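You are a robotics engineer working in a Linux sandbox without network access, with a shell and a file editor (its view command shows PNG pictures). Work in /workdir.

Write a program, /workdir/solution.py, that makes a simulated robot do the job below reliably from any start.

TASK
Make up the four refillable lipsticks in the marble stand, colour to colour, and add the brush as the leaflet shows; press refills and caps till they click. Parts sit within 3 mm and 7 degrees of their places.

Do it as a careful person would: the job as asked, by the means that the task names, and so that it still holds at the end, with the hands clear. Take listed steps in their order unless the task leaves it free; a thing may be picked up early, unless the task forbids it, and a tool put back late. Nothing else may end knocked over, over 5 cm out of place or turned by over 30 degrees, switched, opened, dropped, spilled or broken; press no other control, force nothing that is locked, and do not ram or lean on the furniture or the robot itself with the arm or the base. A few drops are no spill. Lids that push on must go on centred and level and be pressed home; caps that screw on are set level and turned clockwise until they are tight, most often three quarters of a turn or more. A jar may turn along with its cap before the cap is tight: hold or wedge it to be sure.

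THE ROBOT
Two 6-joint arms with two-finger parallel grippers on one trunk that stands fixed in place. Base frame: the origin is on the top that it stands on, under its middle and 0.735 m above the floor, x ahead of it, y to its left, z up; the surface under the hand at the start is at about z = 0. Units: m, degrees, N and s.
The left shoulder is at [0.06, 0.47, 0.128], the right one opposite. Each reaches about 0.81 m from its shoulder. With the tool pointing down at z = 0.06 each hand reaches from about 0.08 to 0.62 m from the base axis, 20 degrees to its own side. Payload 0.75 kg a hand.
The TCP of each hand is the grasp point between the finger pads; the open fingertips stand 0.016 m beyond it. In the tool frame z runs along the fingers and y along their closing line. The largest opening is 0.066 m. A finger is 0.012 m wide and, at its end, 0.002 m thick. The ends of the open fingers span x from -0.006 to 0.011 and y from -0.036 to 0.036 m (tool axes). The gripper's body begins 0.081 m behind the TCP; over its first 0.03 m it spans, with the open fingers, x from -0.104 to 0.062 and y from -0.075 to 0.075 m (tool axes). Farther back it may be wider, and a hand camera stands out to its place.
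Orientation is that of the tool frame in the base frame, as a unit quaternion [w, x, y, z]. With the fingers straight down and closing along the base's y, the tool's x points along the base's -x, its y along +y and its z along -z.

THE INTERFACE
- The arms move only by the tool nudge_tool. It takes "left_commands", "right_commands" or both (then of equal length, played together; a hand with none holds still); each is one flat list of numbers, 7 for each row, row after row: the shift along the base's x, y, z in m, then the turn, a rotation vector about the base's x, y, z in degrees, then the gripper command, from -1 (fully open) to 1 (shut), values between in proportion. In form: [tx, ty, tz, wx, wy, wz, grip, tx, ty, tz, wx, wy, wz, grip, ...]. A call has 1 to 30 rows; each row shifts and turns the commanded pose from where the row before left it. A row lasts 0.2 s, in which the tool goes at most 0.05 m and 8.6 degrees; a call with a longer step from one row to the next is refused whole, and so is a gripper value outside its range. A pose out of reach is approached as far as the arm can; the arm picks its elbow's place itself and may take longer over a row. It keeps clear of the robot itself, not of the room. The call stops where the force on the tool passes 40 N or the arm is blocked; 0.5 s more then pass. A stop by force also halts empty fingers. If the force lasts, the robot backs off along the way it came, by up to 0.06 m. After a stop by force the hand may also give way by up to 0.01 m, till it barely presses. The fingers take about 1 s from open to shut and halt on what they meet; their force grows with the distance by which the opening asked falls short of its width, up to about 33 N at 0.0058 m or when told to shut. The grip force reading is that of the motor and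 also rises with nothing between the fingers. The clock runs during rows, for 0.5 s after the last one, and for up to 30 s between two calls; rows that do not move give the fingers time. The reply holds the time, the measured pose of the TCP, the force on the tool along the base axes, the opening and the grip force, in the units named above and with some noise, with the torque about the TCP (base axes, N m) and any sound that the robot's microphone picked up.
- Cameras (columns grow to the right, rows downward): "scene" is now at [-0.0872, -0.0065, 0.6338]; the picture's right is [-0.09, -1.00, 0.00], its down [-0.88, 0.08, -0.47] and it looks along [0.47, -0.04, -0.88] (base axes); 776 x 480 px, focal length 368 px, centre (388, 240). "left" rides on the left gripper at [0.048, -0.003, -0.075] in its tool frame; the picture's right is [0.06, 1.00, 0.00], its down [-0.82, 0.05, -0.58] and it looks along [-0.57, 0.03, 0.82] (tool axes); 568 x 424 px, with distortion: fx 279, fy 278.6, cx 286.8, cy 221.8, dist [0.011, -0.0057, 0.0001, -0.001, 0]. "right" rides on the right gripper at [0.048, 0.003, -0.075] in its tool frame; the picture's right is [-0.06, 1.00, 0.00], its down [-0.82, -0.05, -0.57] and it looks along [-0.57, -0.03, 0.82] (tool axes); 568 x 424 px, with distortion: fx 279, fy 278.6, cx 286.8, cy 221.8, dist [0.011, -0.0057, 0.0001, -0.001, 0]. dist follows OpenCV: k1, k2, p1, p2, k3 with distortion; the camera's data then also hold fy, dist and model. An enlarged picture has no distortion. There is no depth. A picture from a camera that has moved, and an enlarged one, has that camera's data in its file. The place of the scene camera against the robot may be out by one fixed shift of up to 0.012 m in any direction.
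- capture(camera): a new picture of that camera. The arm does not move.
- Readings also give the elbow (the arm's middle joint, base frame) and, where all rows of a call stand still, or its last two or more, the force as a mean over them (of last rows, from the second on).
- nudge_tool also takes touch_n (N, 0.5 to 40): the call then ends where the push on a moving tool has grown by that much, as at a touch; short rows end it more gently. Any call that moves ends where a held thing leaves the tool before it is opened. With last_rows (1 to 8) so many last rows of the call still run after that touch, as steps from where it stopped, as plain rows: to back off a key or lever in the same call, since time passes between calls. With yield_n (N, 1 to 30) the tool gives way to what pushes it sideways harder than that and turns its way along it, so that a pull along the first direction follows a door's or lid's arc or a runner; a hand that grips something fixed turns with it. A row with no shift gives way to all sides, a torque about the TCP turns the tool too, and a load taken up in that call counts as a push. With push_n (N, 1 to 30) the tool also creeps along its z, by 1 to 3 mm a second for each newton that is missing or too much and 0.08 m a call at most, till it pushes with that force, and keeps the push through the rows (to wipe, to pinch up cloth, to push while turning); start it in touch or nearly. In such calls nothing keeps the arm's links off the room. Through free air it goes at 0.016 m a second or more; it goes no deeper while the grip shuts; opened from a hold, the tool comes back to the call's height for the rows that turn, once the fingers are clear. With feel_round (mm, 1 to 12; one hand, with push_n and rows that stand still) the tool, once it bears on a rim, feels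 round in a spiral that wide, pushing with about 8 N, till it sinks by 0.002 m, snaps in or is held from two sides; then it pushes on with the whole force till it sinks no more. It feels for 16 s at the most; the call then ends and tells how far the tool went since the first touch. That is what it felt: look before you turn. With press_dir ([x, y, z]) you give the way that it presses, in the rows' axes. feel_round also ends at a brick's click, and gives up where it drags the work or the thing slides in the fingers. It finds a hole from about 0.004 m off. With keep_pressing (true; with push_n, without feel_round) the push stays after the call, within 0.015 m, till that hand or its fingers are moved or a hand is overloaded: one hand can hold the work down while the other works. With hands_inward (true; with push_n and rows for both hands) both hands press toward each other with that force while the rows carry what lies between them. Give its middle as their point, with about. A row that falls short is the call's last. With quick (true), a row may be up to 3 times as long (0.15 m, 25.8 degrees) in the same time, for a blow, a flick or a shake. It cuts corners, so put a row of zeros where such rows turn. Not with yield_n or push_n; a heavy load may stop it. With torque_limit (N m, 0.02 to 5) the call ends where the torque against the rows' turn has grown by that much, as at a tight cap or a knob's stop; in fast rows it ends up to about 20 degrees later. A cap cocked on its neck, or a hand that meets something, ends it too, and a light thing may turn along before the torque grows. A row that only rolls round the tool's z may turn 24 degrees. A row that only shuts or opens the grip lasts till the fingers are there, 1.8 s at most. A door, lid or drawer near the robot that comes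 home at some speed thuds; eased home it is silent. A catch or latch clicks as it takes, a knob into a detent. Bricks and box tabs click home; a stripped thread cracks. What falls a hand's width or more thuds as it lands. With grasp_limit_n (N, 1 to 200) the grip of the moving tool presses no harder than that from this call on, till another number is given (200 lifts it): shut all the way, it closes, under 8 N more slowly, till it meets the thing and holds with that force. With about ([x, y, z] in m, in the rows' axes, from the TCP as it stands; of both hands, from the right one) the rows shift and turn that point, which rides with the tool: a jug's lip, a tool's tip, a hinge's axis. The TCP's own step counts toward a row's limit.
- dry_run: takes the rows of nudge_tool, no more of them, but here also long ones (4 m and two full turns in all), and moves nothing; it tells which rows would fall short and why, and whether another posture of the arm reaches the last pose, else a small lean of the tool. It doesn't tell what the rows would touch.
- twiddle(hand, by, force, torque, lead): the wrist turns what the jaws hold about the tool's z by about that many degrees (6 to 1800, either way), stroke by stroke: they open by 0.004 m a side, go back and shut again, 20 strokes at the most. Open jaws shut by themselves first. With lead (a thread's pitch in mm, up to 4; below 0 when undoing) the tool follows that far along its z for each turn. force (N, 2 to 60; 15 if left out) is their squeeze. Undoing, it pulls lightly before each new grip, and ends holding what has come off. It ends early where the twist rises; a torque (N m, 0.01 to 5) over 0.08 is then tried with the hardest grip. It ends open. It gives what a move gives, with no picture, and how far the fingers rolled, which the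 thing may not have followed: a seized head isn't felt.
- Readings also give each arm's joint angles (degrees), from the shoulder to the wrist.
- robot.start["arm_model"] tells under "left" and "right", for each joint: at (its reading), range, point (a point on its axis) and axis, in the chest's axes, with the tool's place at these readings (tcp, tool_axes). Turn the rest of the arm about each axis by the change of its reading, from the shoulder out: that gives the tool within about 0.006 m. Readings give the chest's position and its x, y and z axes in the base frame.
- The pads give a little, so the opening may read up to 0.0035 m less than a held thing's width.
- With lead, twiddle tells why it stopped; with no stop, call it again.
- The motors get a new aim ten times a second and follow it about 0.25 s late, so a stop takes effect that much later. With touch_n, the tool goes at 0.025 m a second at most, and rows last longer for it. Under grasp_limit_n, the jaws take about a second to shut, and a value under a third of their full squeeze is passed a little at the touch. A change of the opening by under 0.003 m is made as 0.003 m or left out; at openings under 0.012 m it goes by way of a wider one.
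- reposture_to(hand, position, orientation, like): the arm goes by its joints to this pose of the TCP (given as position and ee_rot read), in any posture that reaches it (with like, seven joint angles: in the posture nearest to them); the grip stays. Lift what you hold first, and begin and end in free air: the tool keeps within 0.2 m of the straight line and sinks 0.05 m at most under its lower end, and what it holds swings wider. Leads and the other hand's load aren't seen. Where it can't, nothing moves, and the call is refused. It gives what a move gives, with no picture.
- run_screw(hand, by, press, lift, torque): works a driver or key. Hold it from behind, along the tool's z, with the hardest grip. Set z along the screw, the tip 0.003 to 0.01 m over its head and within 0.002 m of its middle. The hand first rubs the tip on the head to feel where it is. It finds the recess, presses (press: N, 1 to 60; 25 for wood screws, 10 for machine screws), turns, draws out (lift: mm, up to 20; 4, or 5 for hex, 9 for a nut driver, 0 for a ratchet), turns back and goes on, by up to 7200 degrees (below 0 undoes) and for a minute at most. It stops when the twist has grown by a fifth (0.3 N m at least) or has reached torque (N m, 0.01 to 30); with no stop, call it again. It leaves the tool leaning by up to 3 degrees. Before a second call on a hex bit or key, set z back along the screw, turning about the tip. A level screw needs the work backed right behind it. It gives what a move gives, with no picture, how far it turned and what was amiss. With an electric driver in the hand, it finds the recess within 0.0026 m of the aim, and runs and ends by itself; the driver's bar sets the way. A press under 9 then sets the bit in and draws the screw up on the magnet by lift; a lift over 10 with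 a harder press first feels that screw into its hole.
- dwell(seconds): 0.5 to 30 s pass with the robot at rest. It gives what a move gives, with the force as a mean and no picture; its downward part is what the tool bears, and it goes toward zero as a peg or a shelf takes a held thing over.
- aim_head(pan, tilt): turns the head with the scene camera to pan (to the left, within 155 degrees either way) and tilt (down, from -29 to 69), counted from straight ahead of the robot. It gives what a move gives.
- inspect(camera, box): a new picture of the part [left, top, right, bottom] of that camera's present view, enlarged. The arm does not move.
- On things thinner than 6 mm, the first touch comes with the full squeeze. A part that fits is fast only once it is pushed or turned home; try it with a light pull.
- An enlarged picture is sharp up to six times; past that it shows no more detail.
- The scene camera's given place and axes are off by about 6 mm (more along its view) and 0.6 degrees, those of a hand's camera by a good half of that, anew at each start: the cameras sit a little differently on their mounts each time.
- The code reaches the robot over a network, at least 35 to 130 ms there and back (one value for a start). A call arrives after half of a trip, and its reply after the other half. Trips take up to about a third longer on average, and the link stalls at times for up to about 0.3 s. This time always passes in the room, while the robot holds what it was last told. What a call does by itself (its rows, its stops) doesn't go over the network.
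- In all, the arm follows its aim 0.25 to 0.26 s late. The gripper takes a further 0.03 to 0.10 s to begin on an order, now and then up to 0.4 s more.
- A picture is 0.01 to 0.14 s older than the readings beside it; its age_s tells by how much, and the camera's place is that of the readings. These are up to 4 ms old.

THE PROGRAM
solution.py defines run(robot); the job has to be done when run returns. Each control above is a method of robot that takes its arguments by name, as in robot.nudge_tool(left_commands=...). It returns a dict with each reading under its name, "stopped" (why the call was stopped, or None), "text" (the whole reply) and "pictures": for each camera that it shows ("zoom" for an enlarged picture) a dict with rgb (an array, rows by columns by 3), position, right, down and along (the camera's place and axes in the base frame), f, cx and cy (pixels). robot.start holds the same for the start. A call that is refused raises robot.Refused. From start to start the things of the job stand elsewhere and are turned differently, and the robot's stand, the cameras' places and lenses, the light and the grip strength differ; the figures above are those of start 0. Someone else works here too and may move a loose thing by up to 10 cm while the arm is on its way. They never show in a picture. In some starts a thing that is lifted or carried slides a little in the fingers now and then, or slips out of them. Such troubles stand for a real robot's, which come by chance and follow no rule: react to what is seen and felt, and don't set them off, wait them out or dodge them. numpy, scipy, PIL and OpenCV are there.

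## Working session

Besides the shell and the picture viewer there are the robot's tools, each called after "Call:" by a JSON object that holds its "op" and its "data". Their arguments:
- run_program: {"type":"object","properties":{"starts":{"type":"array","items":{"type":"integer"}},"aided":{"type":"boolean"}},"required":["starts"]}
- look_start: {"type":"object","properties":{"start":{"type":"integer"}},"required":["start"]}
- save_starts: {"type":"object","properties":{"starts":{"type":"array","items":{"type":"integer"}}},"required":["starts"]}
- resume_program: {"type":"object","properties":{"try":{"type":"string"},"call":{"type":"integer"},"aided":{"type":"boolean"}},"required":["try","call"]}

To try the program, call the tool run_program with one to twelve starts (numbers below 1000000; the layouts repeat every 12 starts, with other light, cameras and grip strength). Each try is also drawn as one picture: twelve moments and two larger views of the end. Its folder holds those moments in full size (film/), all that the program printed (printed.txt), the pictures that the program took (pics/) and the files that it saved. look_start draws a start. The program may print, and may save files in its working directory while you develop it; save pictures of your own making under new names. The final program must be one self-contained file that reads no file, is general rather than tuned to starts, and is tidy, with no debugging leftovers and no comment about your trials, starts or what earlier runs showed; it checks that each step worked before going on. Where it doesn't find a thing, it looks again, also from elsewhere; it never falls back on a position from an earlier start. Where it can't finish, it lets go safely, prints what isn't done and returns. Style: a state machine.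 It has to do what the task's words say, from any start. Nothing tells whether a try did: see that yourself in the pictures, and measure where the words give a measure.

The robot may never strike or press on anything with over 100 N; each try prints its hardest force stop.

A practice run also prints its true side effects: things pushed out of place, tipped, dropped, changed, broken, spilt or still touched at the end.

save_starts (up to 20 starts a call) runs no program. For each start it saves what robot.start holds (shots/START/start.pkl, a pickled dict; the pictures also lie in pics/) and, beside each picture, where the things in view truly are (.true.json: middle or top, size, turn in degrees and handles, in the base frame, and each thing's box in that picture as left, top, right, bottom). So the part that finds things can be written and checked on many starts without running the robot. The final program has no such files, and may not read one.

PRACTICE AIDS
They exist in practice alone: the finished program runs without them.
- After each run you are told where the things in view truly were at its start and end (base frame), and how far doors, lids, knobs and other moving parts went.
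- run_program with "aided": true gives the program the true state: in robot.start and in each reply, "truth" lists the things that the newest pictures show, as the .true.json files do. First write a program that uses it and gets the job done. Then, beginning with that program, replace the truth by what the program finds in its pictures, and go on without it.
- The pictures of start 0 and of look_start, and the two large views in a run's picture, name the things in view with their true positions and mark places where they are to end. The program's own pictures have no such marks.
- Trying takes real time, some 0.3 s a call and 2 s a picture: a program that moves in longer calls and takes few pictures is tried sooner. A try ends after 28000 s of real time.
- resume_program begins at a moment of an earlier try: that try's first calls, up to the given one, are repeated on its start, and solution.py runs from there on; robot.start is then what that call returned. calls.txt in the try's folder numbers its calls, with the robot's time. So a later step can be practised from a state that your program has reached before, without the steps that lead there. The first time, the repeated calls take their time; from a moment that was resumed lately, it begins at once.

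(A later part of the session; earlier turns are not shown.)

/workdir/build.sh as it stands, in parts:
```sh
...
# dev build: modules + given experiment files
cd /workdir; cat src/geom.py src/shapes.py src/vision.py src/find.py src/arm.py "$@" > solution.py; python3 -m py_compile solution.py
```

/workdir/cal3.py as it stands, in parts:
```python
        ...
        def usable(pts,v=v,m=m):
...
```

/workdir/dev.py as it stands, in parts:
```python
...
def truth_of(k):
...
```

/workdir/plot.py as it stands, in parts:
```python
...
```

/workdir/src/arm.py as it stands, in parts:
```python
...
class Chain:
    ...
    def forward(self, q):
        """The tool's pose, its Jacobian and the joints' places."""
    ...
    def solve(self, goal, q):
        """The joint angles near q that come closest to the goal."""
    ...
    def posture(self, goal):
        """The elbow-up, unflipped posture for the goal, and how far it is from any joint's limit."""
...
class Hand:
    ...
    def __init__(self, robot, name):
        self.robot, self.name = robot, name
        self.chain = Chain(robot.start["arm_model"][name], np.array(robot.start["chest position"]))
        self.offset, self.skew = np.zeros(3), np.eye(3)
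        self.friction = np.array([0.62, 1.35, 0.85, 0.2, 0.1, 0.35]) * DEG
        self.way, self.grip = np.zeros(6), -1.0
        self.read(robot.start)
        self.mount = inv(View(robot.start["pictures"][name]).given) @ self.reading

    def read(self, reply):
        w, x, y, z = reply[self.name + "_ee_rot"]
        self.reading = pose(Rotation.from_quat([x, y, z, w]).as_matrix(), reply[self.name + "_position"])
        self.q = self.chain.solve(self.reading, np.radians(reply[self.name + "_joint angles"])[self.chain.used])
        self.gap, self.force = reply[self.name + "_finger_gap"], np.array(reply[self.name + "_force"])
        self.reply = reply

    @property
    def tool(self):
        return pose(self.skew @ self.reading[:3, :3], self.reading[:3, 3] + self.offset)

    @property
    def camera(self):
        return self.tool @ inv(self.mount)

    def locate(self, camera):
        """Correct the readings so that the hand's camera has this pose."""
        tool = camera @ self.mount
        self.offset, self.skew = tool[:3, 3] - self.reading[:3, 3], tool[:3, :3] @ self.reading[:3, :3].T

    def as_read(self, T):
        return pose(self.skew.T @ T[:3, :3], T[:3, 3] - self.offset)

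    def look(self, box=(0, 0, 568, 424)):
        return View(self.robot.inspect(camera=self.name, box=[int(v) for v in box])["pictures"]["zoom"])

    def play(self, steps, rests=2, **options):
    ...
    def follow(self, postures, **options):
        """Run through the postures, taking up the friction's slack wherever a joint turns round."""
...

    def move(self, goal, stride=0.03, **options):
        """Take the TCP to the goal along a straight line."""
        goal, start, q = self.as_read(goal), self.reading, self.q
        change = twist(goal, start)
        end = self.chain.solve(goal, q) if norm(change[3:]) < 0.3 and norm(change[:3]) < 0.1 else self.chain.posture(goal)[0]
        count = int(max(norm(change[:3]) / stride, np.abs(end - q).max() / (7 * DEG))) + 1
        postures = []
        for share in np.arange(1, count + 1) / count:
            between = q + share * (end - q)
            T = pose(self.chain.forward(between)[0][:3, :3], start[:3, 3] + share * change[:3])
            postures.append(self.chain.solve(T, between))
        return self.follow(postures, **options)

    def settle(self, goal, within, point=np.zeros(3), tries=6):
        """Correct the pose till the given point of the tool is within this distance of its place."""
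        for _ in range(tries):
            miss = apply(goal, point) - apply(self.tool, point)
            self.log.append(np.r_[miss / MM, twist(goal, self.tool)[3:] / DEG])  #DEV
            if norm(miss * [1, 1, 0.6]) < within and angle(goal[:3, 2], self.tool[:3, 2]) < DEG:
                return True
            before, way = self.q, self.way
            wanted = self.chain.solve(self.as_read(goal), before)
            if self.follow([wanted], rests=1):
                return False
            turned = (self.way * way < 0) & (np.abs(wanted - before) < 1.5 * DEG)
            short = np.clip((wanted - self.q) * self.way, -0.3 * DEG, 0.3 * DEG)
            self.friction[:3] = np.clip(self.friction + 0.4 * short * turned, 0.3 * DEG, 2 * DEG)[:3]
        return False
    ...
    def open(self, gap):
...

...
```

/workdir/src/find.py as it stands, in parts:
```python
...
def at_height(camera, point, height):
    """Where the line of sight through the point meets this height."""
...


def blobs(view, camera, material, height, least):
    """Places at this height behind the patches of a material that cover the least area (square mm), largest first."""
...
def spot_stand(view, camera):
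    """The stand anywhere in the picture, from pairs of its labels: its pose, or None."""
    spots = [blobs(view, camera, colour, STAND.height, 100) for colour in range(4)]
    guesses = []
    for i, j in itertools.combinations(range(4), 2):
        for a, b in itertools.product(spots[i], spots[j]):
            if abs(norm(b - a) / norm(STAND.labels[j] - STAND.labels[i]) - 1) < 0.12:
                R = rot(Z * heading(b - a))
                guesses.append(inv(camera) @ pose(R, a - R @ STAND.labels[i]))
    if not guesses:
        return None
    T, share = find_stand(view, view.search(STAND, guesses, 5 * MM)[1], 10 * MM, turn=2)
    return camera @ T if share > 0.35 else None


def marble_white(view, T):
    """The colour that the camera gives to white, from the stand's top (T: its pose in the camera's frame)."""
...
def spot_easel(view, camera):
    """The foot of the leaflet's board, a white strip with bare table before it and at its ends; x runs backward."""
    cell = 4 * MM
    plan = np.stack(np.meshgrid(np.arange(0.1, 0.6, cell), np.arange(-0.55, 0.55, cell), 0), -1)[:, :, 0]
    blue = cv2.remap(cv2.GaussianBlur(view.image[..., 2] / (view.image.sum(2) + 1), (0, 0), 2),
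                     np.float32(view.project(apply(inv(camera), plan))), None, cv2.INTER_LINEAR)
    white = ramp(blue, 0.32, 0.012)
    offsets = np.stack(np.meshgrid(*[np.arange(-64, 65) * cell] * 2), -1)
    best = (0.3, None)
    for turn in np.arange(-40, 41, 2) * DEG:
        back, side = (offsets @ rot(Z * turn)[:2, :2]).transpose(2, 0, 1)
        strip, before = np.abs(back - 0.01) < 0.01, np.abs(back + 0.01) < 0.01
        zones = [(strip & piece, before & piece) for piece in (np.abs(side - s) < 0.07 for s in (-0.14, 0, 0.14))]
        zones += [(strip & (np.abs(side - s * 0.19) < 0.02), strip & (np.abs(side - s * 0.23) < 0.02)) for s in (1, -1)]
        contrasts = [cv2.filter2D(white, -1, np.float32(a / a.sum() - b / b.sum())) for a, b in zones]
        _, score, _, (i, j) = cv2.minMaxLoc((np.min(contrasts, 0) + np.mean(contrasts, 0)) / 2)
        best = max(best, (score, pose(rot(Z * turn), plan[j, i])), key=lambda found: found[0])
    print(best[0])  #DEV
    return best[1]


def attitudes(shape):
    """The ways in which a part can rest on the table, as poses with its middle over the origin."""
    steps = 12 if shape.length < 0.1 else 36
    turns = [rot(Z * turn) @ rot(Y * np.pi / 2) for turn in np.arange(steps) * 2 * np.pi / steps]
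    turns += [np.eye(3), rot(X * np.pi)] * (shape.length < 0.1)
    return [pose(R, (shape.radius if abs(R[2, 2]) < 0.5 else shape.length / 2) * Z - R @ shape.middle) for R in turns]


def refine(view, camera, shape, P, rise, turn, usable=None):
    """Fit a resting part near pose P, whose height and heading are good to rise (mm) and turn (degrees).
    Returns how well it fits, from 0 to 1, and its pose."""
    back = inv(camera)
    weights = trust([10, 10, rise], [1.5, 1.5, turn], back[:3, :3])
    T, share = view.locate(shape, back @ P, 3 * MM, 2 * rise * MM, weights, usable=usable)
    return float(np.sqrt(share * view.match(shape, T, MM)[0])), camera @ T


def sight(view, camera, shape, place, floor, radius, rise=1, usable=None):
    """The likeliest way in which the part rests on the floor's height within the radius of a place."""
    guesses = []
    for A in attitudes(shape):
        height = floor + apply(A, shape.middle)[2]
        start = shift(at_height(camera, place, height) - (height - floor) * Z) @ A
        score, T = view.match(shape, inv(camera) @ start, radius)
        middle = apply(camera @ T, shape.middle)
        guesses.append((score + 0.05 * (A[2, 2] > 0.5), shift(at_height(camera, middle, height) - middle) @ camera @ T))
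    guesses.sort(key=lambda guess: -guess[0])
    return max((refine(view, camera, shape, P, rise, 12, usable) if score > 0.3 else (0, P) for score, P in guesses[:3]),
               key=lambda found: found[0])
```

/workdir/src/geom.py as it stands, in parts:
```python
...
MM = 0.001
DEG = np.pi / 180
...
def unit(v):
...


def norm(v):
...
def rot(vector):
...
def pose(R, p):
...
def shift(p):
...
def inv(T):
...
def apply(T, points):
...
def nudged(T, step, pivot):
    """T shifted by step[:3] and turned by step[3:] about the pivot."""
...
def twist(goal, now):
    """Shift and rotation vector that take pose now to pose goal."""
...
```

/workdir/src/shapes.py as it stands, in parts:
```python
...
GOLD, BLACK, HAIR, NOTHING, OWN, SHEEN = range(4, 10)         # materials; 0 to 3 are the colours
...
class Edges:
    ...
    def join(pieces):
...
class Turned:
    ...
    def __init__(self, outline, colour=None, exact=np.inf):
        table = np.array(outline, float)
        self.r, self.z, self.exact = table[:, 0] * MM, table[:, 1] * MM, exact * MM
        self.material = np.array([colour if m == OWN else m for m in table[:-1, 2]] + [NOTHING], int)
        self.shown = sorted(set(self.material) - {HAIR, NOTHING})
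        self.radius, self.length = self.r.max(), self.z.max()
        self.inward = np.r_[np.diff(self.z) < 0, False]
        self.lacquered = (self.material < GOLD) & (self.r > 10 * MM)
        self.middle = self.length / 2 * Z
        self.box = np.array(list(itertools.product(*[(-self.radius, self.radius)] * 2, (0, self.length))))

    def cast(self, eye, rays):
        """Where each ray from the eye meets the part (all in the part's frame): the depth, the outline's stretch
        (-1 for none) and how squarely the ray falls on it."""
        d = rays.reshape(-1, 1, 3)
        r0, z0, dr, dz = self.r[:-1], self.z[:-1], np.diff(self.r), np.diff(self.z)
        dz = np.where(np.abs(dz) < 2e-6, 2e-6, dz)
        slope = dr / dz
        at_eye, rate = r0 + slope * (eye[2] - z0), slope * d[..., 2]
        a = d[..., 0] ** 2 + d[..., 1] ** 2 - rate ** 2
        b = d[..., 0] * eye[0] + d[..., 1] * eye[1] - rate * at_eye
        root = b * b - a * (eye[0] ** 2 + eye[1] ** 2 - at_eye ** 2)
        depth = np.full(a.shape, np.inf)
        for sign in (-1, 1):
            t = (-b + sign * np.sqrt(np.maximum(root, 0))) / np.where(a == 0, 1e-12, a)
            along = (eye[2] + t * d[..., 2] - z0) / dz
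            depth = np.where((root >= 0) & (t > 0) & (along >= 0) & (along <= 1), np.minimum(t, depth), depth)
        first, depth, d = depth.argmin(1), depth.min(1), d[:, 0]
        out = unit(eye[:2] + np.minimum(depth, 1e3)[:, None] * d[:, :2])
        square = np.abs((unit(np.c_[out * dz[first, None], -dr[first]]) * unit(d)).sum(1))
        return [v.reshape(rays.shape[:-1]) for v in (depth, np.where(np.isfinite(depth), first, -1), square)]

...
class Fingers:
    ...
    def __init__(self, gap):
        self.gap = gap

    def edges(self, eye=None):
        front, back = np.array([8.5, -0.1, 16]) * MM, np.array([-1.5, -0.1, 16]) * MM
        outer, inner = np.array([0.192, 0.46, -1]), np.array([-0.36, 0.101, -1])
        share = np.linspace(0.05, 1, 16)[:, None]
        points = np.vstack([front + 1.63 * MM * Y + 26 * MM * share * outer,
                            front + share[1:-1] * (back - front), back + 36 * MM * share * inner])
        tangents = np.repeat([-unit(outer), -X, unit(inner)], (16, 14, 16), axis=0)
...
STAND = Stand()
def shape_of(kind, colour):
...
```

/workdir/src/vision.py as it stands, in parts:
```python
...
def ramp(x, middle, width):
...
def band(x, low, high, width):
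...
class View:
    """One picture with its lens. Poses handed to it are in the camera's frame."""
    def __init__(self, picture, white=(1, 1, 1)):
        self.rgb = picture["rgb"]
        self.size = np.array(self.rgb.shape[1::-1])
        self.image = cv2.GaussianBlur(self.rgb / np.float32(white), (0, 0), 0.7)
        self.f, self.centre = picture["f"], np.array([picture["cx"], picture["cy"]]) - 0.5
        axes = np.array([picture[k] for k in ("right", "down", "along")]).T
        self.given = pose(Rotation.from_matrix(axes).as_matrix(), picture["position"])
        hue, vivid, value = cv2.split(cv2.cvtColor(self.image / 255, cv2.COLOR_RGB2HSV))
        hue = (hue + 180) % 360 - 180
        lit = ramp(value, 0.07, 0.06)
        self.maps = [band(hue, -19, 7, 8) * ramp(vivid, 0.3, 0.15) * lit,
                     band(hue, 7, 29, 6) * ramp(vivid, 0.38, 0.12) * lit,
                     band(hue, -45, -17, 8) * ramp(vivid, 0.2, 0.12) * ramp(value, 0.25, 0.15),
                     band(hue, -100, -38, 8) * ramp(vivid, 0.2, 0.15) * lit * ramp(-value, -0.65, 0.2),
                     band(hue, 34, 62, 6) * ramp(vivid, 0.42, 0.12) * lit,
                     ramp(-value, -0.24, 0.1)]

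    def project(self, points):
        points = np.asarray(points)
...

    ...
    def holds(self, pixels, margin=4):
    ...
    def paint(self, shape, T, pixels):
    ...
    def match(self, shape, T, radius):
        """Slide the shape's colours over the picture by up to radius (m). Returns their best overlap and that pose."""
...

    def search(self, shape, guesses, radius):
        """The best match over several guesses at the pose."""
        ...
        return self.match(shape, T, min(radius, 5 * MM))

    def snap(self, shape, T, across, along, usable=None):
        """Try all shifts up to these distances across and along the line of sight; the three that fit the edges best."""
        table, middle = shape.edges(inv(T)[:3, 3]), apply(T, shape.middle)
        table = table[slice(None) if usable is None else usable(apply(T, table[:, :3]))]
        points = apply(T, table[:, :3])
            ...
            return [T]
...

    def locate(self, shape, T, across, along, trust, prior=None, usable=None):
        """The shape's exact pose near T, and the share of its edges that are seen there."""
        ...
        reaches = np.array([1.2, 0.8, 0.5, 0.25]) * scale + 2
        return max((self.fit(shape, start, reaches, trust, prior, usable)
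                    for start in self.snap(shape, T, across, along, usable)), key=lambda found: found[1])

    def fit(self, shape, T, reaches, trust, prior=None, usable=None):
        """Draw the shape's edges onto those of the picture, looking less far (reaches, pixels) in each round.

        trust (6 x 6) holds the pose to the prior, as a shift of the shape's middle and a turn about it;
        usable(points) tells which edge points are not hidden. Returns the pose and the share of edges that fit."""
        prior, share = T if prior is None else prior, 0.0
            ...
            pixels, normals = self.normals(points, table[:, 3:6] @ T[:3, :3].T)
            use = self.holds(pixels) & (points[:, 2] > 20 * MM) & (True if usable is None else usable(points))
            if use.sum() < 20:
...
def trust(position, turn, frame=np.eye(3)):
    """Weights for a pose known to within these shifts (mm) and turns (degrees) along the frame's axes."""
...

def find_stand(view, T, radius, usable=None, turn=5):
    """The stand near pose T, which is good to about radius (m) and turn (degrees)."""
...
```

```bash
cd /workdir && python3 - <<'EOF'
s=open('src/find.py').read()
s=s.replace("    turns += [np.eye(3), rot(X * np.pi)] * (shape.length < 0.1)\n","    turns += [np.eye(3), rot(X * np.pi)] if shape.length < 0.1 else []\n")
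open('src/find.py','w').write(s)
EOF
export OMP_NUM_THREADS=1 OPENBLAS_NUM_THREADS=1; python3 t.py 2 & python3 t.py 10 > v/o.txt; wait; cat v/o.txt
```

```text
2 case 0 8 0.73 case0/1 up1 | 0.73 case0/1 up1 | 0.65 cap0/10 up-0 | 0.53 case2/0 up1
2 refill 0 8 0.75 refill0/0 up1 | 0.75 refill0/0 up1 | 0.50 cap0/22 up-1 | 0.49 case0/3 up1
2 cap 0 8 0.85 cap0/1 up1 | 0.67 case0/7 up-1 | 0.66 case0/7 up-1 | 0.48 refill0/3 up-1
2 case 1 11 0.80 case1/1 up1 | 0.80 case1/1 up1 | 0.75 cap1/11 up-1 | 0.52 refill1/4 up-1
2 refill 1 11 0.80 refill1/0 up1 | 0.80 refill1/0 up1 | 0.60 case1/6 up-1 | 0.60 case1/6 up-1
2 cap 1 11 0.85 cap1/1 up1 | 0.67 case1/6 up-1 | 0.66 case1/6 up-1 | 0.49 refill1/2 up-1
2 case 2 6 0.69 cap2/1 up-1 | 0.50 case2/0 up1 | 0.50 case1/206 up-1 | 0.47 refill2/8 up-1
2 refill 2 6 0.70 refill2/0 up1 | 0.68 refill2/1 up1 | 0.49 cap2/25 up-1 | 0.47 case1/207 up-1
2 cap 2 6 0.87 cap2/1 up1 | 0.43 refill2/3 up-1 | 0.42 refill2/3 up1 | 0.41 case1/205 up1
2 case 3 5 0.75 cap3/8 up-1 | 0.61 case3/1 up1 | 0.51 refill0/181 up-1 | 0.46 refill3/10 up1
2 refill 3 5 0.71 refill3/0 up1 | 0.71 refill3/0 up1 | 0.48 cap3/3 up-1 | 0.47 case3/9 up-1
2 cap 3 5 0.84 cap3/1 up1 | 0.55 case3/8 up-1 | 0.47 refill3/2 up-1 | 0.47 refill3/2 up-1
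brush 4 [(0.87, array([ 175.18, -285.3 ,   16.64]), array([-0.01, -1.  ,  0.01])), (0.28, array([ 81.17, 260.04,  17.09]), array([ 0.98, -0.19,  0.01]))] 57.66176223754883
10 case 0 8 0.75 case0/2 up1 | 0.75 case0/2 up1 | 0.68 cap0/11 up-0 | 0.54 case2/2 up1
10 refill 0 8 0.76 refill0/1 up1 | 0.76 refill0/1 up1 | 0.55 case0/5 up1 | 0.55 case0/5 up1
10 cap 0 8 0.85 cap0/1 up1 | 0.67 case0/7 up-1 | 0.65 case0/7 up-1 | 0.55 case1/128 up-0
10 case 1 11 0.77 cap1/12 up-1 | 0.76 case1/1 up1 | 0.76 case1/1 up1 | 0.54 refill1/3 up-1
10 refill 1 11 0.79 refill1/0 up1 | 0.79 refill1/0 up1 | 0.57 case1/6 up-1 | 0.54 case1/8 up-1
10 cap 1 11 0.85 cap1/1 up1 | 0.70 case1/4 up-1 | 0.69 case1/4 up-1 | 0.53 refill1/2 up-1
10 case 2 8 0.75 cap2/14 up-1 | 0.55 case2/1 up1 | 0.53 refill0/192 up-1 | 0.49 refill2/8 up-0
10 refill 2 8 0.69 refill2/1 up1 | 0.69 refill2/1 up1 | 0.55 cap2/17 up-1 | 0.49 refill0/189 up-1
10 cap 2 8 0.88 cap2/2 up1 | 0.50 case2/5 up-1 | 0.47 refill2/3 up-1 | 0.46 refill2/3 up1
10 case 3 5 0.71 cap3/9 up-1 | 0.66 case3/2 up1 | 0.51 refill0/154 up-1 | 0.47 refill3/8 up0
10 refill 3 5 0.70 refill3/1 up1 | 0.69 refill3/1 up1 | 0.50 cap3/2 up-1 | 0.48 case3/6 up1
10 cap 3 5 0.82 cap3/1 up1 | 0.55 case3/8 up-1 | 0.52 refill0/141 up-0 | 0.48 refill3/2 up-1
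brush 4 [(0.85, array([ 171.42, -253.61,   16.47]), array([ 0.04, -1.  , -0.02])), (0.38, array([ 99.03, 369.55,  17.04]), array([ 0.21, -0.98,  0.  ]))] 70.146155834198
```

```bash
cd /workdir && cat > t.py <<'EOF'
from dev import *
NAMES={'case':'lipstick case','refill':'lipstick refill','cap':'refill case cap'}
rows=[];D={}
for k in (2,6,10,11):
    p=pickle.load(open(f'v/mos{k}.pkl','rb'));v=View(p);tr=truth_of(k)
    S=spot_stand(v,v.given);cam=shift((0.026-S[2,3])*Z)@v.given;v=View(p,marble_white(v,inv(v.given)@S))
    hsv=cv2.cvtColor(v.image/255,cv2.COLOR_RGB2HSV);hsv[...,0]=(hsv[...,0]+180)%360-180
    row=[]
    for kind,n in NAMES.items():
        for c,t in enumerate([t for t in tr if t['name']==n]):
            sh=shape_of(kind,c);P=shift([*(np.array(t['centre'][:2])+S[:2,3]-tr[0]['centre'][:2]),0.004])
            s,P=refine(v,cam,sh,P,1,12);T=inv(cam)@P
            m=v.project(apply(T,sh.middle)).astype(int)
            g=np.stack(np.meshgrid(np.arange(m[0]-50,m[0]+50),np.arange(m[1]-50,m[1]+50)),-1)
            pa=v.paint(sh,T,g.astype(float))
            for mat in (c,GOLD):
                mk=cv2.erode(np.uint8(pa==mat),np.ones((3,3)))>0
                D.setdefault((mat,kind),[]).append(hsv[g[...,1],g[...,0]][mk])
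            row.append(np.clip(v.image[m[1]-42:m[1]+42,m[0]-42:m[0]+42,::-1],0,255).astype(np.uint8))
    rows.append(np.hstack(row))
cv2.imwrite('v/m.png',cv2.resize(np.vstack(rows),None,fx=1.5,fy=1.5,interpolation=cv2.INTER_CUBIC))
for key in sorted(D):
    a=np.vstack(D[key]); 
    if len(a): print(key,len(a),*[np.round(np.percentile(a[:,i]*m,[5,25,50,75,95])).astype(int) for i,m in enumerate((1,100,100))])
EOF
python3 t.py
```

```text
(0, 'cap') 2614 [-6 -6 -6 -4 -1] [53 79 81 83 84] [56 59 61 68 72]
(0, 'case') 3041 [-6 -5 -3  0 12] [58 74 88 96 99] [14 23 31 38 46]
(0, 'refill') 2722 [-7 -6 -6 -4  3] [57 71 75 78 87] [20 34 58 65 72]
(1, 'cap') 3868 [15 18 21 21 22] [51 55 63 65 67] [62 72 78 87 90]
(1, 'case') 2669 [10 12 13 14 20] [58 66 77 85 91] [22 38 47 53 60]
(1, 'refill') 2952 [12 16 18 19 21] [55 63 65 67 75] [32 50 70 76 84]
(2, 'cap') 4599 [-29 -28 -26 -21 -19] [29 30 31 32 33] [60 68 79 86 92]
(2, 'case') 3053 [-30 -26 -20 -12   7] [13 23 44 52 58] [26 42 51 61 69]
(2, 'refill') 2967 [-31 -29 -28 -26 -11] [27 32 34 39 47] [36 56 65 73 81]
(3, 'cap') 2792 [-61 -60 -59 -56 -46] [44 48 52 54 56] [30 33 35 38 45]
(3, 'case') 2684 [-65 -62 -58 -40  10] [41 55 68 82 90] [ 5  8 13 18 23]
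(3, 'refill') 3344 [-72 -62 -60 -58 -37] [22 44 52 58 65] [ 9 18 26 30 36]
(4, 'cap') 99 [11 31 36 38 39] [31 36 39 42 63] [48 55 60 63 68]
(4, 'case') 5707 [37 42 43 44 55] [ 6 27 34 39 48] [53 64 73 83 96]
(4, 'refill') 9718 [39 44 45 46 47] [19 29 33 36 41] [50 57 61 67 71]
```

View /workdir/v/m.png

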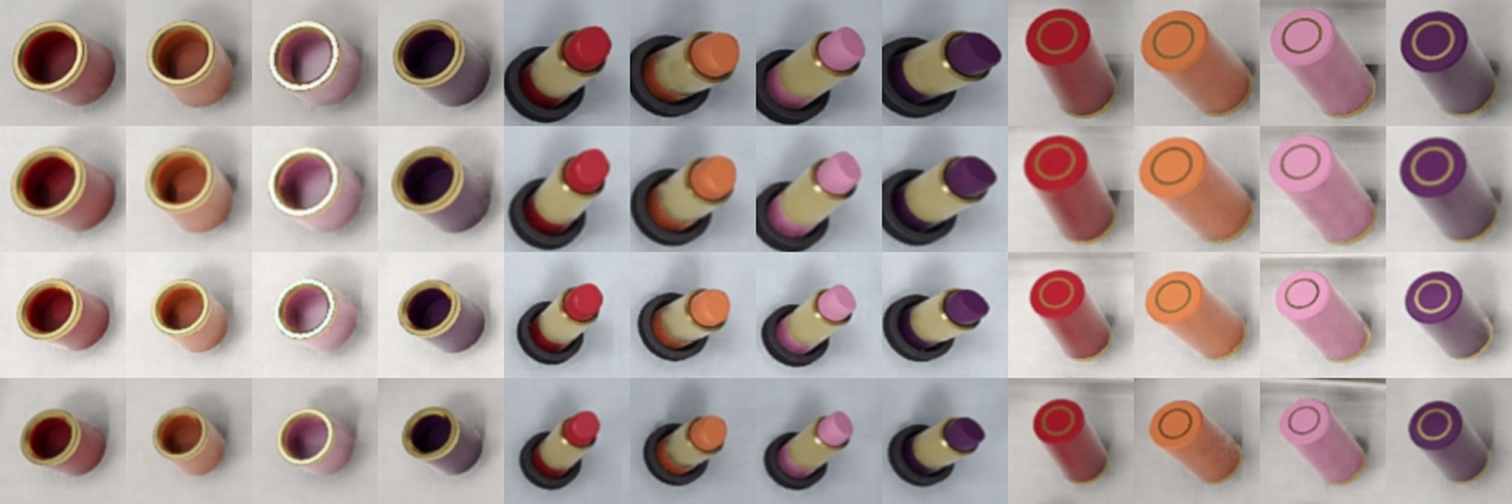

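```bash
cd /workdir && python3 - <<'EOF'
s=open('src/vision.py').read()
a=s.index('        self.maps = [');b=s.index('    def project')
s=s[:a]+'''        self.maps = [band(hue, -14, 6, 6) * ramp(vivid, 0.48, 0.16) * lit,
                     band(hue, 6, 29, 6) * ramp(vivid, 0.4, 0.12) * lit,
                     band(hue, -43, -10, 6) * band(vivid, 0.15, 0.65, 0.1) * ramp(value, 0.25, 0.15),
                     band(hue, -95, -43, 8) * ramp(vivid, 0.22, 0.14) * lit * ramp(-value, -0.65, 0.2),
                     band(hue, 36, 62, 6) * ramp(vivid, 0.28, 0.12) * lit,
                     ramp(-value, -0.24, 0.1)]

'''+s[b:]
open('src/vision.py','w').write(s)
s=open('src/find.py').read()
a=s.index('def sight(')
s=s[:a]+'''def sight(view, camera, shape, place, floor, radius, ways=None, rise=1, usable=None):
    """The likeliest of the ways in which the part may rest, at the floor's height and within the radius of a place."""
    guesses = []
    for A in ways or attitudes(shape):
        height = floor + apply(A, shape.middle)[2]
        score, T = view.match(shape, inv(camera) @ shift(at_height(camera, place, height) + (floor - height) * Z) @ A, radius)
        middle = apply(camera @ T, shape.middle)
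        guesses.append((score + 0.05 * (A[2, 2] > 0.5), shift(at_height(camera, middle, height) - middle) @ camera @ T))
    guesses.sort(key=lambda guess: -guess[0])
    return max((refine(view, camera, shape, P, rise, 12, usable) if score > 0.3 else (0, P) for score, P in guesses[:3]),
               key=lambda found: found[0])


def spots_of(view, camera, material, free):
    """Free places, at least 20 mm apart, where the material shows."""
    places = []
    for place in blobs(view, camera, material, 20 * MM, 20):
        if free(place) and all(norm(place - other) > 20 * MM for other in places):
            places.append(place)
    return places
'''
open('src/find.py','w').write(s)
EOF
cat > t.py <<'EOF'
from dev import *
NAMES={'case':'lipstick case','refill':'lipstick refill','cap':'refill case cap'}
for k in map(int,sys.argv[1:]):
    p=pickle.load(open(f'v/mos{k}.pkl','rb'));v=View(p);tr=truth_of(k);t0=time.time()
    S=spot_stand(v,v.given);cam=shift((0.026-S[2,3])*Z)@v.given;v=View(p,marble_white(v,inv(v.given)@S))
    def name(pl):
        d=[(norm(np.array(t['centre'][:2])+S[:2,3]-tr[0]['centre'][:2]-pl[:2]),kind+str(i)) for kind,n in NAMES.items() for i,t in enumerate([t for t in tr if t['name']==n])]
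        return '%s/%d'%(min(d)[1],min(d)[0]/MM)
    for c in range(4):
        pls=spots_of(v,cam,c,lambda pl:pl[0]<0.3)
        for kind in NAMES:
            sh=shape_of(kind,c);res=[sight(v,cam,sh,pl,0.004,25*MM,[np.eye(4)]) for pl in pls]
            res.sort(key=lambda r:-r[0])
            print(k,kind,c,len(pls),' | '.join('%.2f %s'%(s,name(apply(P,sh.middle))) for s,P in res[:3]),end='    ')
        print()
    sh=shape_of('brush',None);pls=spots_of(v,cam,GOLD,lambda pl:pl[0]<0.3);print(time.time()-t0)
    res=sorted([sight(v,cam,sh,pl,0.012,45*MM) for pl in pls],key=lambda r:-r[0]);print('brush',len(pls),[(round(s,2),apply(P,sh.middle)/MM,P[:3,2]) for s,P in res[:2]],time.time()-t0)
EOF
export OMP_NUM_THREADS=1 OPENBLAS_NUM_THREADS=1; python3 t.py 2 & python3 t.py 10 > v/o.txt; wait; cat v/o.txt
```

```text
2 case 0 6 0.81 case0/1 | 0.47 refill0/7 | 0.46 refill0/7    2 refill 0 6 0.85 refill0/0 | 0.85 refill0/0 | 0.52 case0/6    2 cap 0 6 0.86 cap0/1 | 0.46 case0/4 | 0.41 cap3/115    
2 case 1 12 0.87 case1/1 | 0.65 case3/1 | 0.65 case0/1    2 refill 1 12 0.89 refill1/0 | 0.89 refill1/0 | 0.67 refill0/0    2 cap 1 12 0.85 cap1/1 | 0.53 case1/0 | 0.41 refill1/3    
2 case 2 8 0.63 case2/0 | 0.59 case3/1 | 0.57 cap2/12    2 refill 2 8 0.79 refill2/1 | 0.77 refill2/1 | 0.51 case2/1    2 cap 2 8 0.89 cap2/1 | 0.44 case2/6 | 0.44 case1/205    
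2 case 3 5 0.71 case3/1 | 0.49 cap3/2 | 0.48 refill3/10    2 refill 3 5 0.82 refill3/0 | 0.82 refill3/0 | 0.47 case3/7    2 cap 3 5 0.84 cap3/1 | 0.46 refill0/182 | 0.41 refill3/0    
16.58524799346924
brush 8 [(0.88, array([ 175.18, -285.3 ,   16.64]), array([-0.01, -1.  ,  0.01])), (0.54, array([  70.86, -380.83,   17.1 ]), array([1.  , 0.01, 0.01]))] 22.460031032562256
10 case 0 6 0.84 case0/2 | 0.49 cap0/18 | 0.48 refill0/6    10 refill 0 6 0.85 refill0/1 | 0.85 refill0/1 | 0.55 case0/5    10 cap 0 6 0.84 cap0/1 | 0.45 refill0/2 | 0.44 case0/9    
10 case 1 12 0.83 case1/1 | 0.82 case1/1 | 0.71 case3/2    10 refill 1 12 0.86 refill1/0 | 0.86 refill1/0 | 0.65 refill0/1    10 cap 1 12 0.86 cap1/1 | 0.55 case1/3 | 0.54 case1/3    
10 case 2 9 0.69 case2/1 | 0.59 cap2/1 | 0.49 cap3/10    10 refill 2 9 0.81 refill2/1 | 0.81 refill2/1 | 0.54 case2/5    10 cap 2 9 0.91 cap2/2 | 0.51 case2/6 | 0.46 refill0/192    
10 case 3 5 0.76 case3/2 | 0.48 refill3/6 | 0.48 refill3/6    10 refill 3 5 0.81 refill3/1 | 0.80 refill3/1 | 0.51 case3/6    10 cap 3 5 0.82 cap3/1 | 0.44 refill0/156 | 0.44 refill3/2    
17.09058713912964
brush 8 [(0.87, array([ 171.44, -253.61,   16.46]), array([ 0.04, -1.  , -0.02])), (0.6, array([  75.4 , -352.21,   17.14]), array([1.  , 0.06, 0.01]))] 28.834510803222656
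```

```bash
cd /workdir && grep -E "^\(|foot|relaxed" runs/011_start0/printed.txt | sed -E 's/\s+/ /g; s/\[ /[/g' | cut -c1-120 | sed -n '15,75p'
```

```text
 foot [0.1 1.02 -12.66] [168.34 84.02 44.77] F [-0.2 -0.9 2.3] gap 0.0 
 foot [0.2 0.82 -15.76] [168.44 83.82 41.67] F [-0.4 -1.6 3. ] gap 0.0 
 foot [-0.1 1.12 -18.16] [168.14 84.12 39.27] F [-0.2 -0.3 1.9] gap 0.0 
 foot [0.3 0.72 -21.76] [168.54 83.72 35.67] F [-0.5 -1.1 1.5] gap 0.0 
 foot [0.04 1.49 -24.76] [168.34 84.42 32.67] F [0. -0.3 2.1] gap 0.0 
 foot [0.2 0.72 -26.26] [168.44 83.72 31.17] F [-0.4 -0.9 7.8] gap 0.0 
 foot [0.2 0.73 -26.26] [168.44 83.72 31.17] F [-0.1 0.7 12.5] gap 0.0 
relaxed [168.24 85.52 31.27] F [0. 0. -0.4] gap 0.0 
(0, 0) from [-0.44 0.15 21.2 ] to [-0.46 -0.47 8.3 ] F [2.4 11.7 0.4]
(1, 0) from [0.84 0.14 20.8 ] to [0.04 -3.1 0.5 ] F [2.1 5.1 0.7]
(-1, 0) from [0.05 0.11 21.9 ] to [0.05 -0.31 8.9 ] F [2.1 12.8 -0.4]
(0, 1) from [0.66 1.26 19.4 ] to [-0.13 -0.15 9.2 ] F [3.1 12.5 0.4]
(0, -1) from [-0.13 -1.25 20.4 ] to [-0.12 -1.72 7.9 ] F [0.1 1.5 1.8]
(2, 0) from [2.1 0. 20.81] to [2.96 1.24 10.6 ] F [3.1 10.3 1.7]
(-2, 0) from [-2.14 0.44 20.9 ] to [-2.43 0.72 8.2 ] F [2.8 5.4 -1.2]
(0, 2) from [0.43 2.21 21. ] to [-0.33 1.91 8.5 ] F [1.2 12.8 -0.1]
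(0, -2) from [0.04 -1.48 20.7 ] to [-0.84 -1.67 9.5 ] F [2.9 12.5 0.1]
(3, 0) from [2.14 -1.84 19.1 ] to [2.03 1.55 10.51] F [1.5 7.9 -1.4]
(-3, 0) from [-3.71 1.32 21.7 ] to [-2.47 0.97 9.39] F [2.8 12.4 0.3]
(0, 3) from [-0.26 1.08 18.5 ] to [0.23 3.09 8. ] F [2.8 11.5 0.6]
(0, -3) from [0.86 -4.02 20.59] to [-0.73 -3.09 9.2 ] F [1.8 11.7 0.3]
(0, 0) from [1.57 -0.29 20.09] to [-0.33 0.5 9.1 ] F [2.6 9.7 0.6]
 foot [-0.64 -0.15 4.6 ] [170.61 82.96 69.37] F [2.4 11.3 -0.4] gap 15.4 
 foot [-0.33 0.61 3.8 ] [170.91 83.56 68.57] F [1.9 10.2 0.6] gap 15.4 
 foot [-0.84 -0.17 -1.5 ] [170.41 82.86 63.27] F [1.3 7.7 -1.3] gap 15.4 
 foot [-0.83 0.31 -1.9 ] [170.41 83.26 62.87] F [2.3 11.2 0.7] gap 15.4 
 foot [-1.23 0.21 -4.7 ] [170.01 83.16 60.07] F [3. 10.5 -0.2] gap 15.4 
 foot [-1.03 0.38 -6. ] [170.21 83.26 58.77] F [2. 9.3 0. ] gap 15.4 
 foot [-1.33 0.28 -9.2 ] [169.91 83.16 55.57] F [2.3 9.8 0.7] gap 15.4 
 foot [-1.7 0.47 -12.29] [169.61 83.26 52.47] F [2.1 11.1 0.4] gap 15.4 
 foot [-1.69 0.72 -12.29] [169.61 83.36 52.47] F [1.8 9.3 1.8] gap 15.4 
 foot [-1.69 1.1 -12.29] [169.61 83.66 52.47] F [1.7 9.7 3.6] gap 15.4 
 foot [-1.68 1.33 -12.29] [169.61 83.66 52.47] F [2.4 8.1 3.8] gap 15.4 
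 foot [-1.67 1.41 -12.29] [169.61 83.66 52.47] F [1.8 8.8 5.1] gap 15.4 
relaxed [169.61 83.66 52.47] F [1.2 6.8 1.6] gap 15.4 
(0, 0) from [-0.74 -0.85 50.72] to [-0.38 -1.72 29.13] F [0.4 -1.1 8.6]
(1, 0) from [1.71 0.15 53.02] to [-0.03 -2.7 28.63] F [0. -0.9 10.1]
(-1, 0) from [-1.21 -1.09 52.02] to [-0.89 0.74 24.62] F [1.2 -1. 1.6]
(0, 1) from [-0.5 1.82 50.62] to [-0.72 -0.23 26.72] F [0.3 -0.8 5.8]
(0, -1) from [-0.04 -0.53 51.72] to [-0.36 -1.87 27.03] F [-0.1 -0.7 6.9]
(2, 0) from [1.57 -0.2 51.92] to [3.08 -1.65 27.52] F [-0.3 -0.9 7.4]
(-2, 0) from [-1.3 0.24 52.32] to [-1.37 -0.67 24.33] F [0.8 -1.5 2.1]
(0, 2) from [0.35 1.79 52.03] to [0.79 0.5 27.53] F [0.5 -1.8 4. ]
(0, -2) from [0.14 -1.61 52.23] to [-0.03 -1.39 23.92] F [-0.4 -1.9 2.8]
(3, 0) from [2.85 -0.25 52.23] to [3.24 -0.37 25.22] F [-0.7 -2. 3. ]
(-3, 0) from [-3.27 -0.03 51.52] to [2.22 -2.45 30.94] F [2. -2. 6.8]
(0, 3) from [0.18 2.95 52.22] to [-0.21 3.41 24.82] F [-0.5 -0.9 2.1]
(0, -3) from [0.15 -3.13 52.83] to [-0.21 -1.81 23.82] F [-0.2 -1.2 1.6]
(0, 0) from [0.02 0.3 51.72] to [-0.01 1.09 24.52] F [0.6 0.3 1.4]
 foot [-0.01 0.42 21.92] [168.79 83.84 84.7 ] F [1.2 -1.6 2.1] gap 22.4 
 foot [-0.1 0.19 18.42] [168.69 83.54 81.2 ] F [0.6 -0.1 1.8] gap 22.4 
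 foot [-0.1 0.29 15.92] [168.69 83.64 78.7 ] F [0.4 -0.5 4.7] gap 22.4 
 foot [-0.21 -0.29 15.72] [168.59 83.14 78.5 ] F [0.7 0.4 10.8] gap 22.4 
 foot [-0.42 -0.71 15.73] [168.39 82.94 78.5 ] F [0. 0.7 15.4] gap 22.4 
 foot [-0.39 -1.94 15.33] [168.29 81.94 78.1 ] F [-0.6 2.1 17. ] gap 22.4 
 foot [-1.05 -3.4 15.34] [167.49 80.64 78.1 ] F [-0.2 1.4 18.9] gap 22.4 
 foot [-1. -4.73 15.14] [167.49 79.54 77.9 ] F [-1.3 3.2 21. ] gap 22.4 
 foot [-2.41 -5.77 13.85] [166.09 78.64 76.6 ] F [-2.6 4.1 23.8] gap 22.4 
 foot [-6.11 -5.12 10.84] [162.59 79.14 73.6 ] F [-4.5 5.3 24.8] gap 22.4 
relaxed [161.39 84.44 73.4 ] F [-2.2 3. 2.4] gap 22.4 
```

```bash
cd /workdir && python3 - <<'EOF'
s=open('src/vision.py').read()
s=s.replace('''    def search(self, shape, guesses, radius):''','''    def purity(self, shape, T):
        """How much of the colour seen where the shape should be coloured is the right one."""
        corners = self.project(apply(T, shape.box))
        low, high = np.clip([corners.min(0), corners.max(0)], 0, self.size - 1).astype(int)
        columns, rows = (v.ravel() for v in np.meshgrid(*(np.arange(a, b + 1, 3) for a, b in zip(low, high))))
        painted = self.paint(shape, T, np.c_[columns, rows])
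        seen = np.array([layer[rows, columns] for layer in self.maps[:GOLD]]) * (painted < GOLD)
        return float(((seen * (painted == np.arange(GOLD)[:, None])).sum() + 2) / (seen.sum() + 2))

    def hide(self, bodies):
        """From now on ignore edges behind these convex bodies, each given by its points."""
        for points in bodies:
            if points[:, 2].max() > 10 * MM:
                hull = cv2.convexHull(np.int32(np.clip(self.project(points), -5000, 5000)))
                cv2.fillConvexPoly(self.hidden, hull, 1)
                cv2.polylines(self.hidden, [hull], True, 1, 7)

    def shows(self, points):
        pixels = self.project(points)
        columns, rows = np.clip(pixels, 0, self.size - 1).astype(int).T
        return self.holds(pixels) & (points[:, 2] > 20 * MM) & (self.hidden[rows, columns] == 0)

    def search(self, shape, guesses, radius):''')
s=s.replace('''        self.f, self.centre = picture''','''        self.hidden = np.zeros(self.rgb.shape[:2], np.uint8)
        self.f, self.centre = picture''')
s=s.replace("def snap(self, shape, T, across, along, usable=None):","def snap(self, shape, T, across, along):")
s=s.replace("table = table[slice(None) if usable is None else usable(apply(T, table[:, :3]))]","table = table[self.shows(apply(T, table[:, :3]))]")
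s=s.replace("trust, prior=None, usable=None):","trust, prior=None):").replace("trust, prior, usable)","trust, prior)").replace("across, along, usable))","across, along))")
s=s.replace('''a turn about it;
        usable(points) tells which edge points are not hidden. Returns''','''a turn about it.
        Returns''')
s=s.replace("use = self.holds(pixels) & (points[:, 2] > 20 * MM) & (True if usable is None else usable(points))","use = self.shows(points)")
a=s.index('def find_stand')
s=s[:a]+'''def find_stand(view, T, radius):
    """The stand near pose T, by its edges or, if they don't fit within a centimetre, by its labels within the radius.
    Returns its pose and how well it fits, from 0 to 1."""
    middle, weights = apply(T, STAND.middle), trust(30, 5)
    reaches = np.array([2.5, 1.5, 0.8, 0.3, 0]) * view.f * MM / max(middle[2], 80 * MM) + 2

    def fitted(start):
        found, share = view.fit(STAND, start, reaches, weights)
        return found, share * view.purity(STAND, found)

    best = max(map(fitted, [T] + view.snap(STAND, T, 8 * MM, 6 * MM)), key=lambda found: found[1])
    if best[1] < 0.6:
        guesses = [nudged(T, np.r_[depth * radius * unit(middle), spin * DEG * T[:3, 2]], middle)
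                   for spin in (-7, -3.5, 0, 3.5, 7) for depth in (-0.5, -0.25, 0, 0.25, 0.5)]
        best = max(best, fitted(view.search(STAND, guesses, radius)[1]), key=lambda found: found[1])
    return best
'''
open('src/vision.py','w').write(s)

s=open('src/find.py').read()
s=s.replace(", usable=None","").replace(", usable=usable","").replace(", usable)",")")
s=s.replace("10 * MM, turn=2)","10 * MM)")
s=s.replace("return float(np.sqrt(share * view.match(shape, T, MM)[0])), camera @ T","return float(np.sqrt(share * view.match(shape, T, MM)[0] * view.purity(shape, T))), camera @ T")
s=s.replace("    print(best[0])  #DEV\n","")
open('src/find.py','w').write(s)

s=open('src/shapes.py').read()
s=s.replace('''
    def cast(self, eye, rays):''','''        self.hull = np.array([(r * np.cos(a), r * np.sin(a), z) for r, z in zip(self.r, self.z)
                              for a in np.arange(12) * np.pi / 6])

    def cast(self, eye, rays):''')
s=s.replace('''        self.gap = gap

''','''        self.gap = gap
        finger = [(x, y + gap / 2 / MM, 16 - s) for s in (0, 8, 16, 26, 40, 60)
                  for x in (-1.5 - 0.36 * s, 3.5 - 0.08 * s, 8.5 + 0.192 * s) for y in (0.1 * s, 1.6 + 0.46 * s)]
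        self.wedges = [np.array(finger) * [MM, k * MM, MM] for k in (1, -1)]
        self.hulls = [np.vstack([wedge, np.array([(x, k * (60 + gap / 2 / MM), -44) for x in (-23, 20)]) * MM])
                      for wedge, k in zip(self.wedges, (1, -1))]

''')
open('src/shapes.py','w').write(s)

s=open('src/arm.py').read()
a=s.index('    def move(');b=s.index('    def settle(')
s=s[:a]+'''    def path(self, goal, stride=0.03, bow=np.zeros(3)):
        """Postures that take the TCP to the goal along a straight line, or along one bowed out by this much."""
        goal, start, q = self.as_read(goal), self.reading, self.q
        change = twist(goal, start)
        near = norm(change[3:]) < 0.3 and norm(change[:3]) < 0.1
        end = self.chain.solve(goal, q) if near else self.chain.posture(goal)[0]
        count = int(max((norm(change[:3]) + 2 * norm(bow)) / stride, np.abs(end - q).max() / (7 * DEG))) + 1
        postures = []
        for share in np.arange(1, count + 1) / count:
            between = q + share * (end - q)
            place = start[:3, 3] + share * change[:3] + 4 * share * (1 - share) * bow
            postures.append(self.chain.solve(pose(self.chain.forward(between)[0][:3, :3], place), between))
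        return postures

    def move(self, goal, stride=0.03, **options):
        return self.follow(self.path(goal, stride), **options)

'''+s[b:]
s=s.replace('''    @property
    def tool(self):
        return pose(self.skew @ self.reading[:3, :3], self.reading[:3, 3] + self.offset)
''','''    @property
    def tool(self):
        return self.as_true(self.reading)
''')
s=s.replace('''    def as_read(self, T):''','''    def as_true(self, T):
        return pose(self.skew @ T[:3, :3], T[:3, 3] + self.offset)

    def as_read(self, T):''')
s=s.replace('''        return View(self.robot.inspect(camera=self.name, box=[int(v) for v in box])["pictures"]["zoom"])
''','''        return View(self.robot.inspect(camera=self.name, box=list(box))["pictures"]["zoom"], self.white)
''')
s=s.replace("        self.way, self.grip = np.zeros(6), -1.0\n","        self.way, self.grip, self.white = np.zeros(6), -1.0, np.ones(3)\n")
open('src/arm.py','w').write(s)
EOF
grep -n "usable" src/*.py; python3 - <<'EOF'
import pickle
P=pickle.load(open('/workdir/runs/010_start0/pics.pkl','rb'))
print(P[0][6][:2] if P[0][6] else None)
EOF
grep -n -i "snap" -r runs/010_start0/printed.txt runs/010_start0/calls.txt | cut -c1-250 | head; tail -3 runs/010_start0/calls.txt | cut -c1-200
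```

```text
[{'name': 'marble stand', 'centre': [0.15, -0.011, 0.013], 'size': [0.25, 0.07, 0.026], 'yaw': -98.0, 'tilt': 0, 'foot_top_z': [0.0, 0.026]}, {'name': 'lipstick case', 'centre': [0.058, 0.287, 0.019], 'size': [0.024, 0.024, 0.03], 'yaw': -88.0, 'tilt': 0, 'foot_top_z': [0.004, 0.034]}]
runs/010_start0/printed.txt:40:  cmd -14 foot [0.76 1.25 0.75]  [163.47  34.26  66.43] F [-0.8 -1.  16.6] gap 15.4 32.9 None ["right joints allow a turn about the tool's z of: [80.0, -260.0]", 'heard: snap']
runs/010_start0/printed.txt:68:  cmd 12 foot [ 0.9  -1.72 23.51]  [164.24  32.56  85.96] F [ 0.2  1.  15.3] gap 22.4 33.1 None ["left joints allow a turn about the tool's z of: [240.0, -100.0]", 'heard: snap']
130 156.6 s inspect
131 157.8 s nudge_tool
132 161.0 s nudge_tool
```

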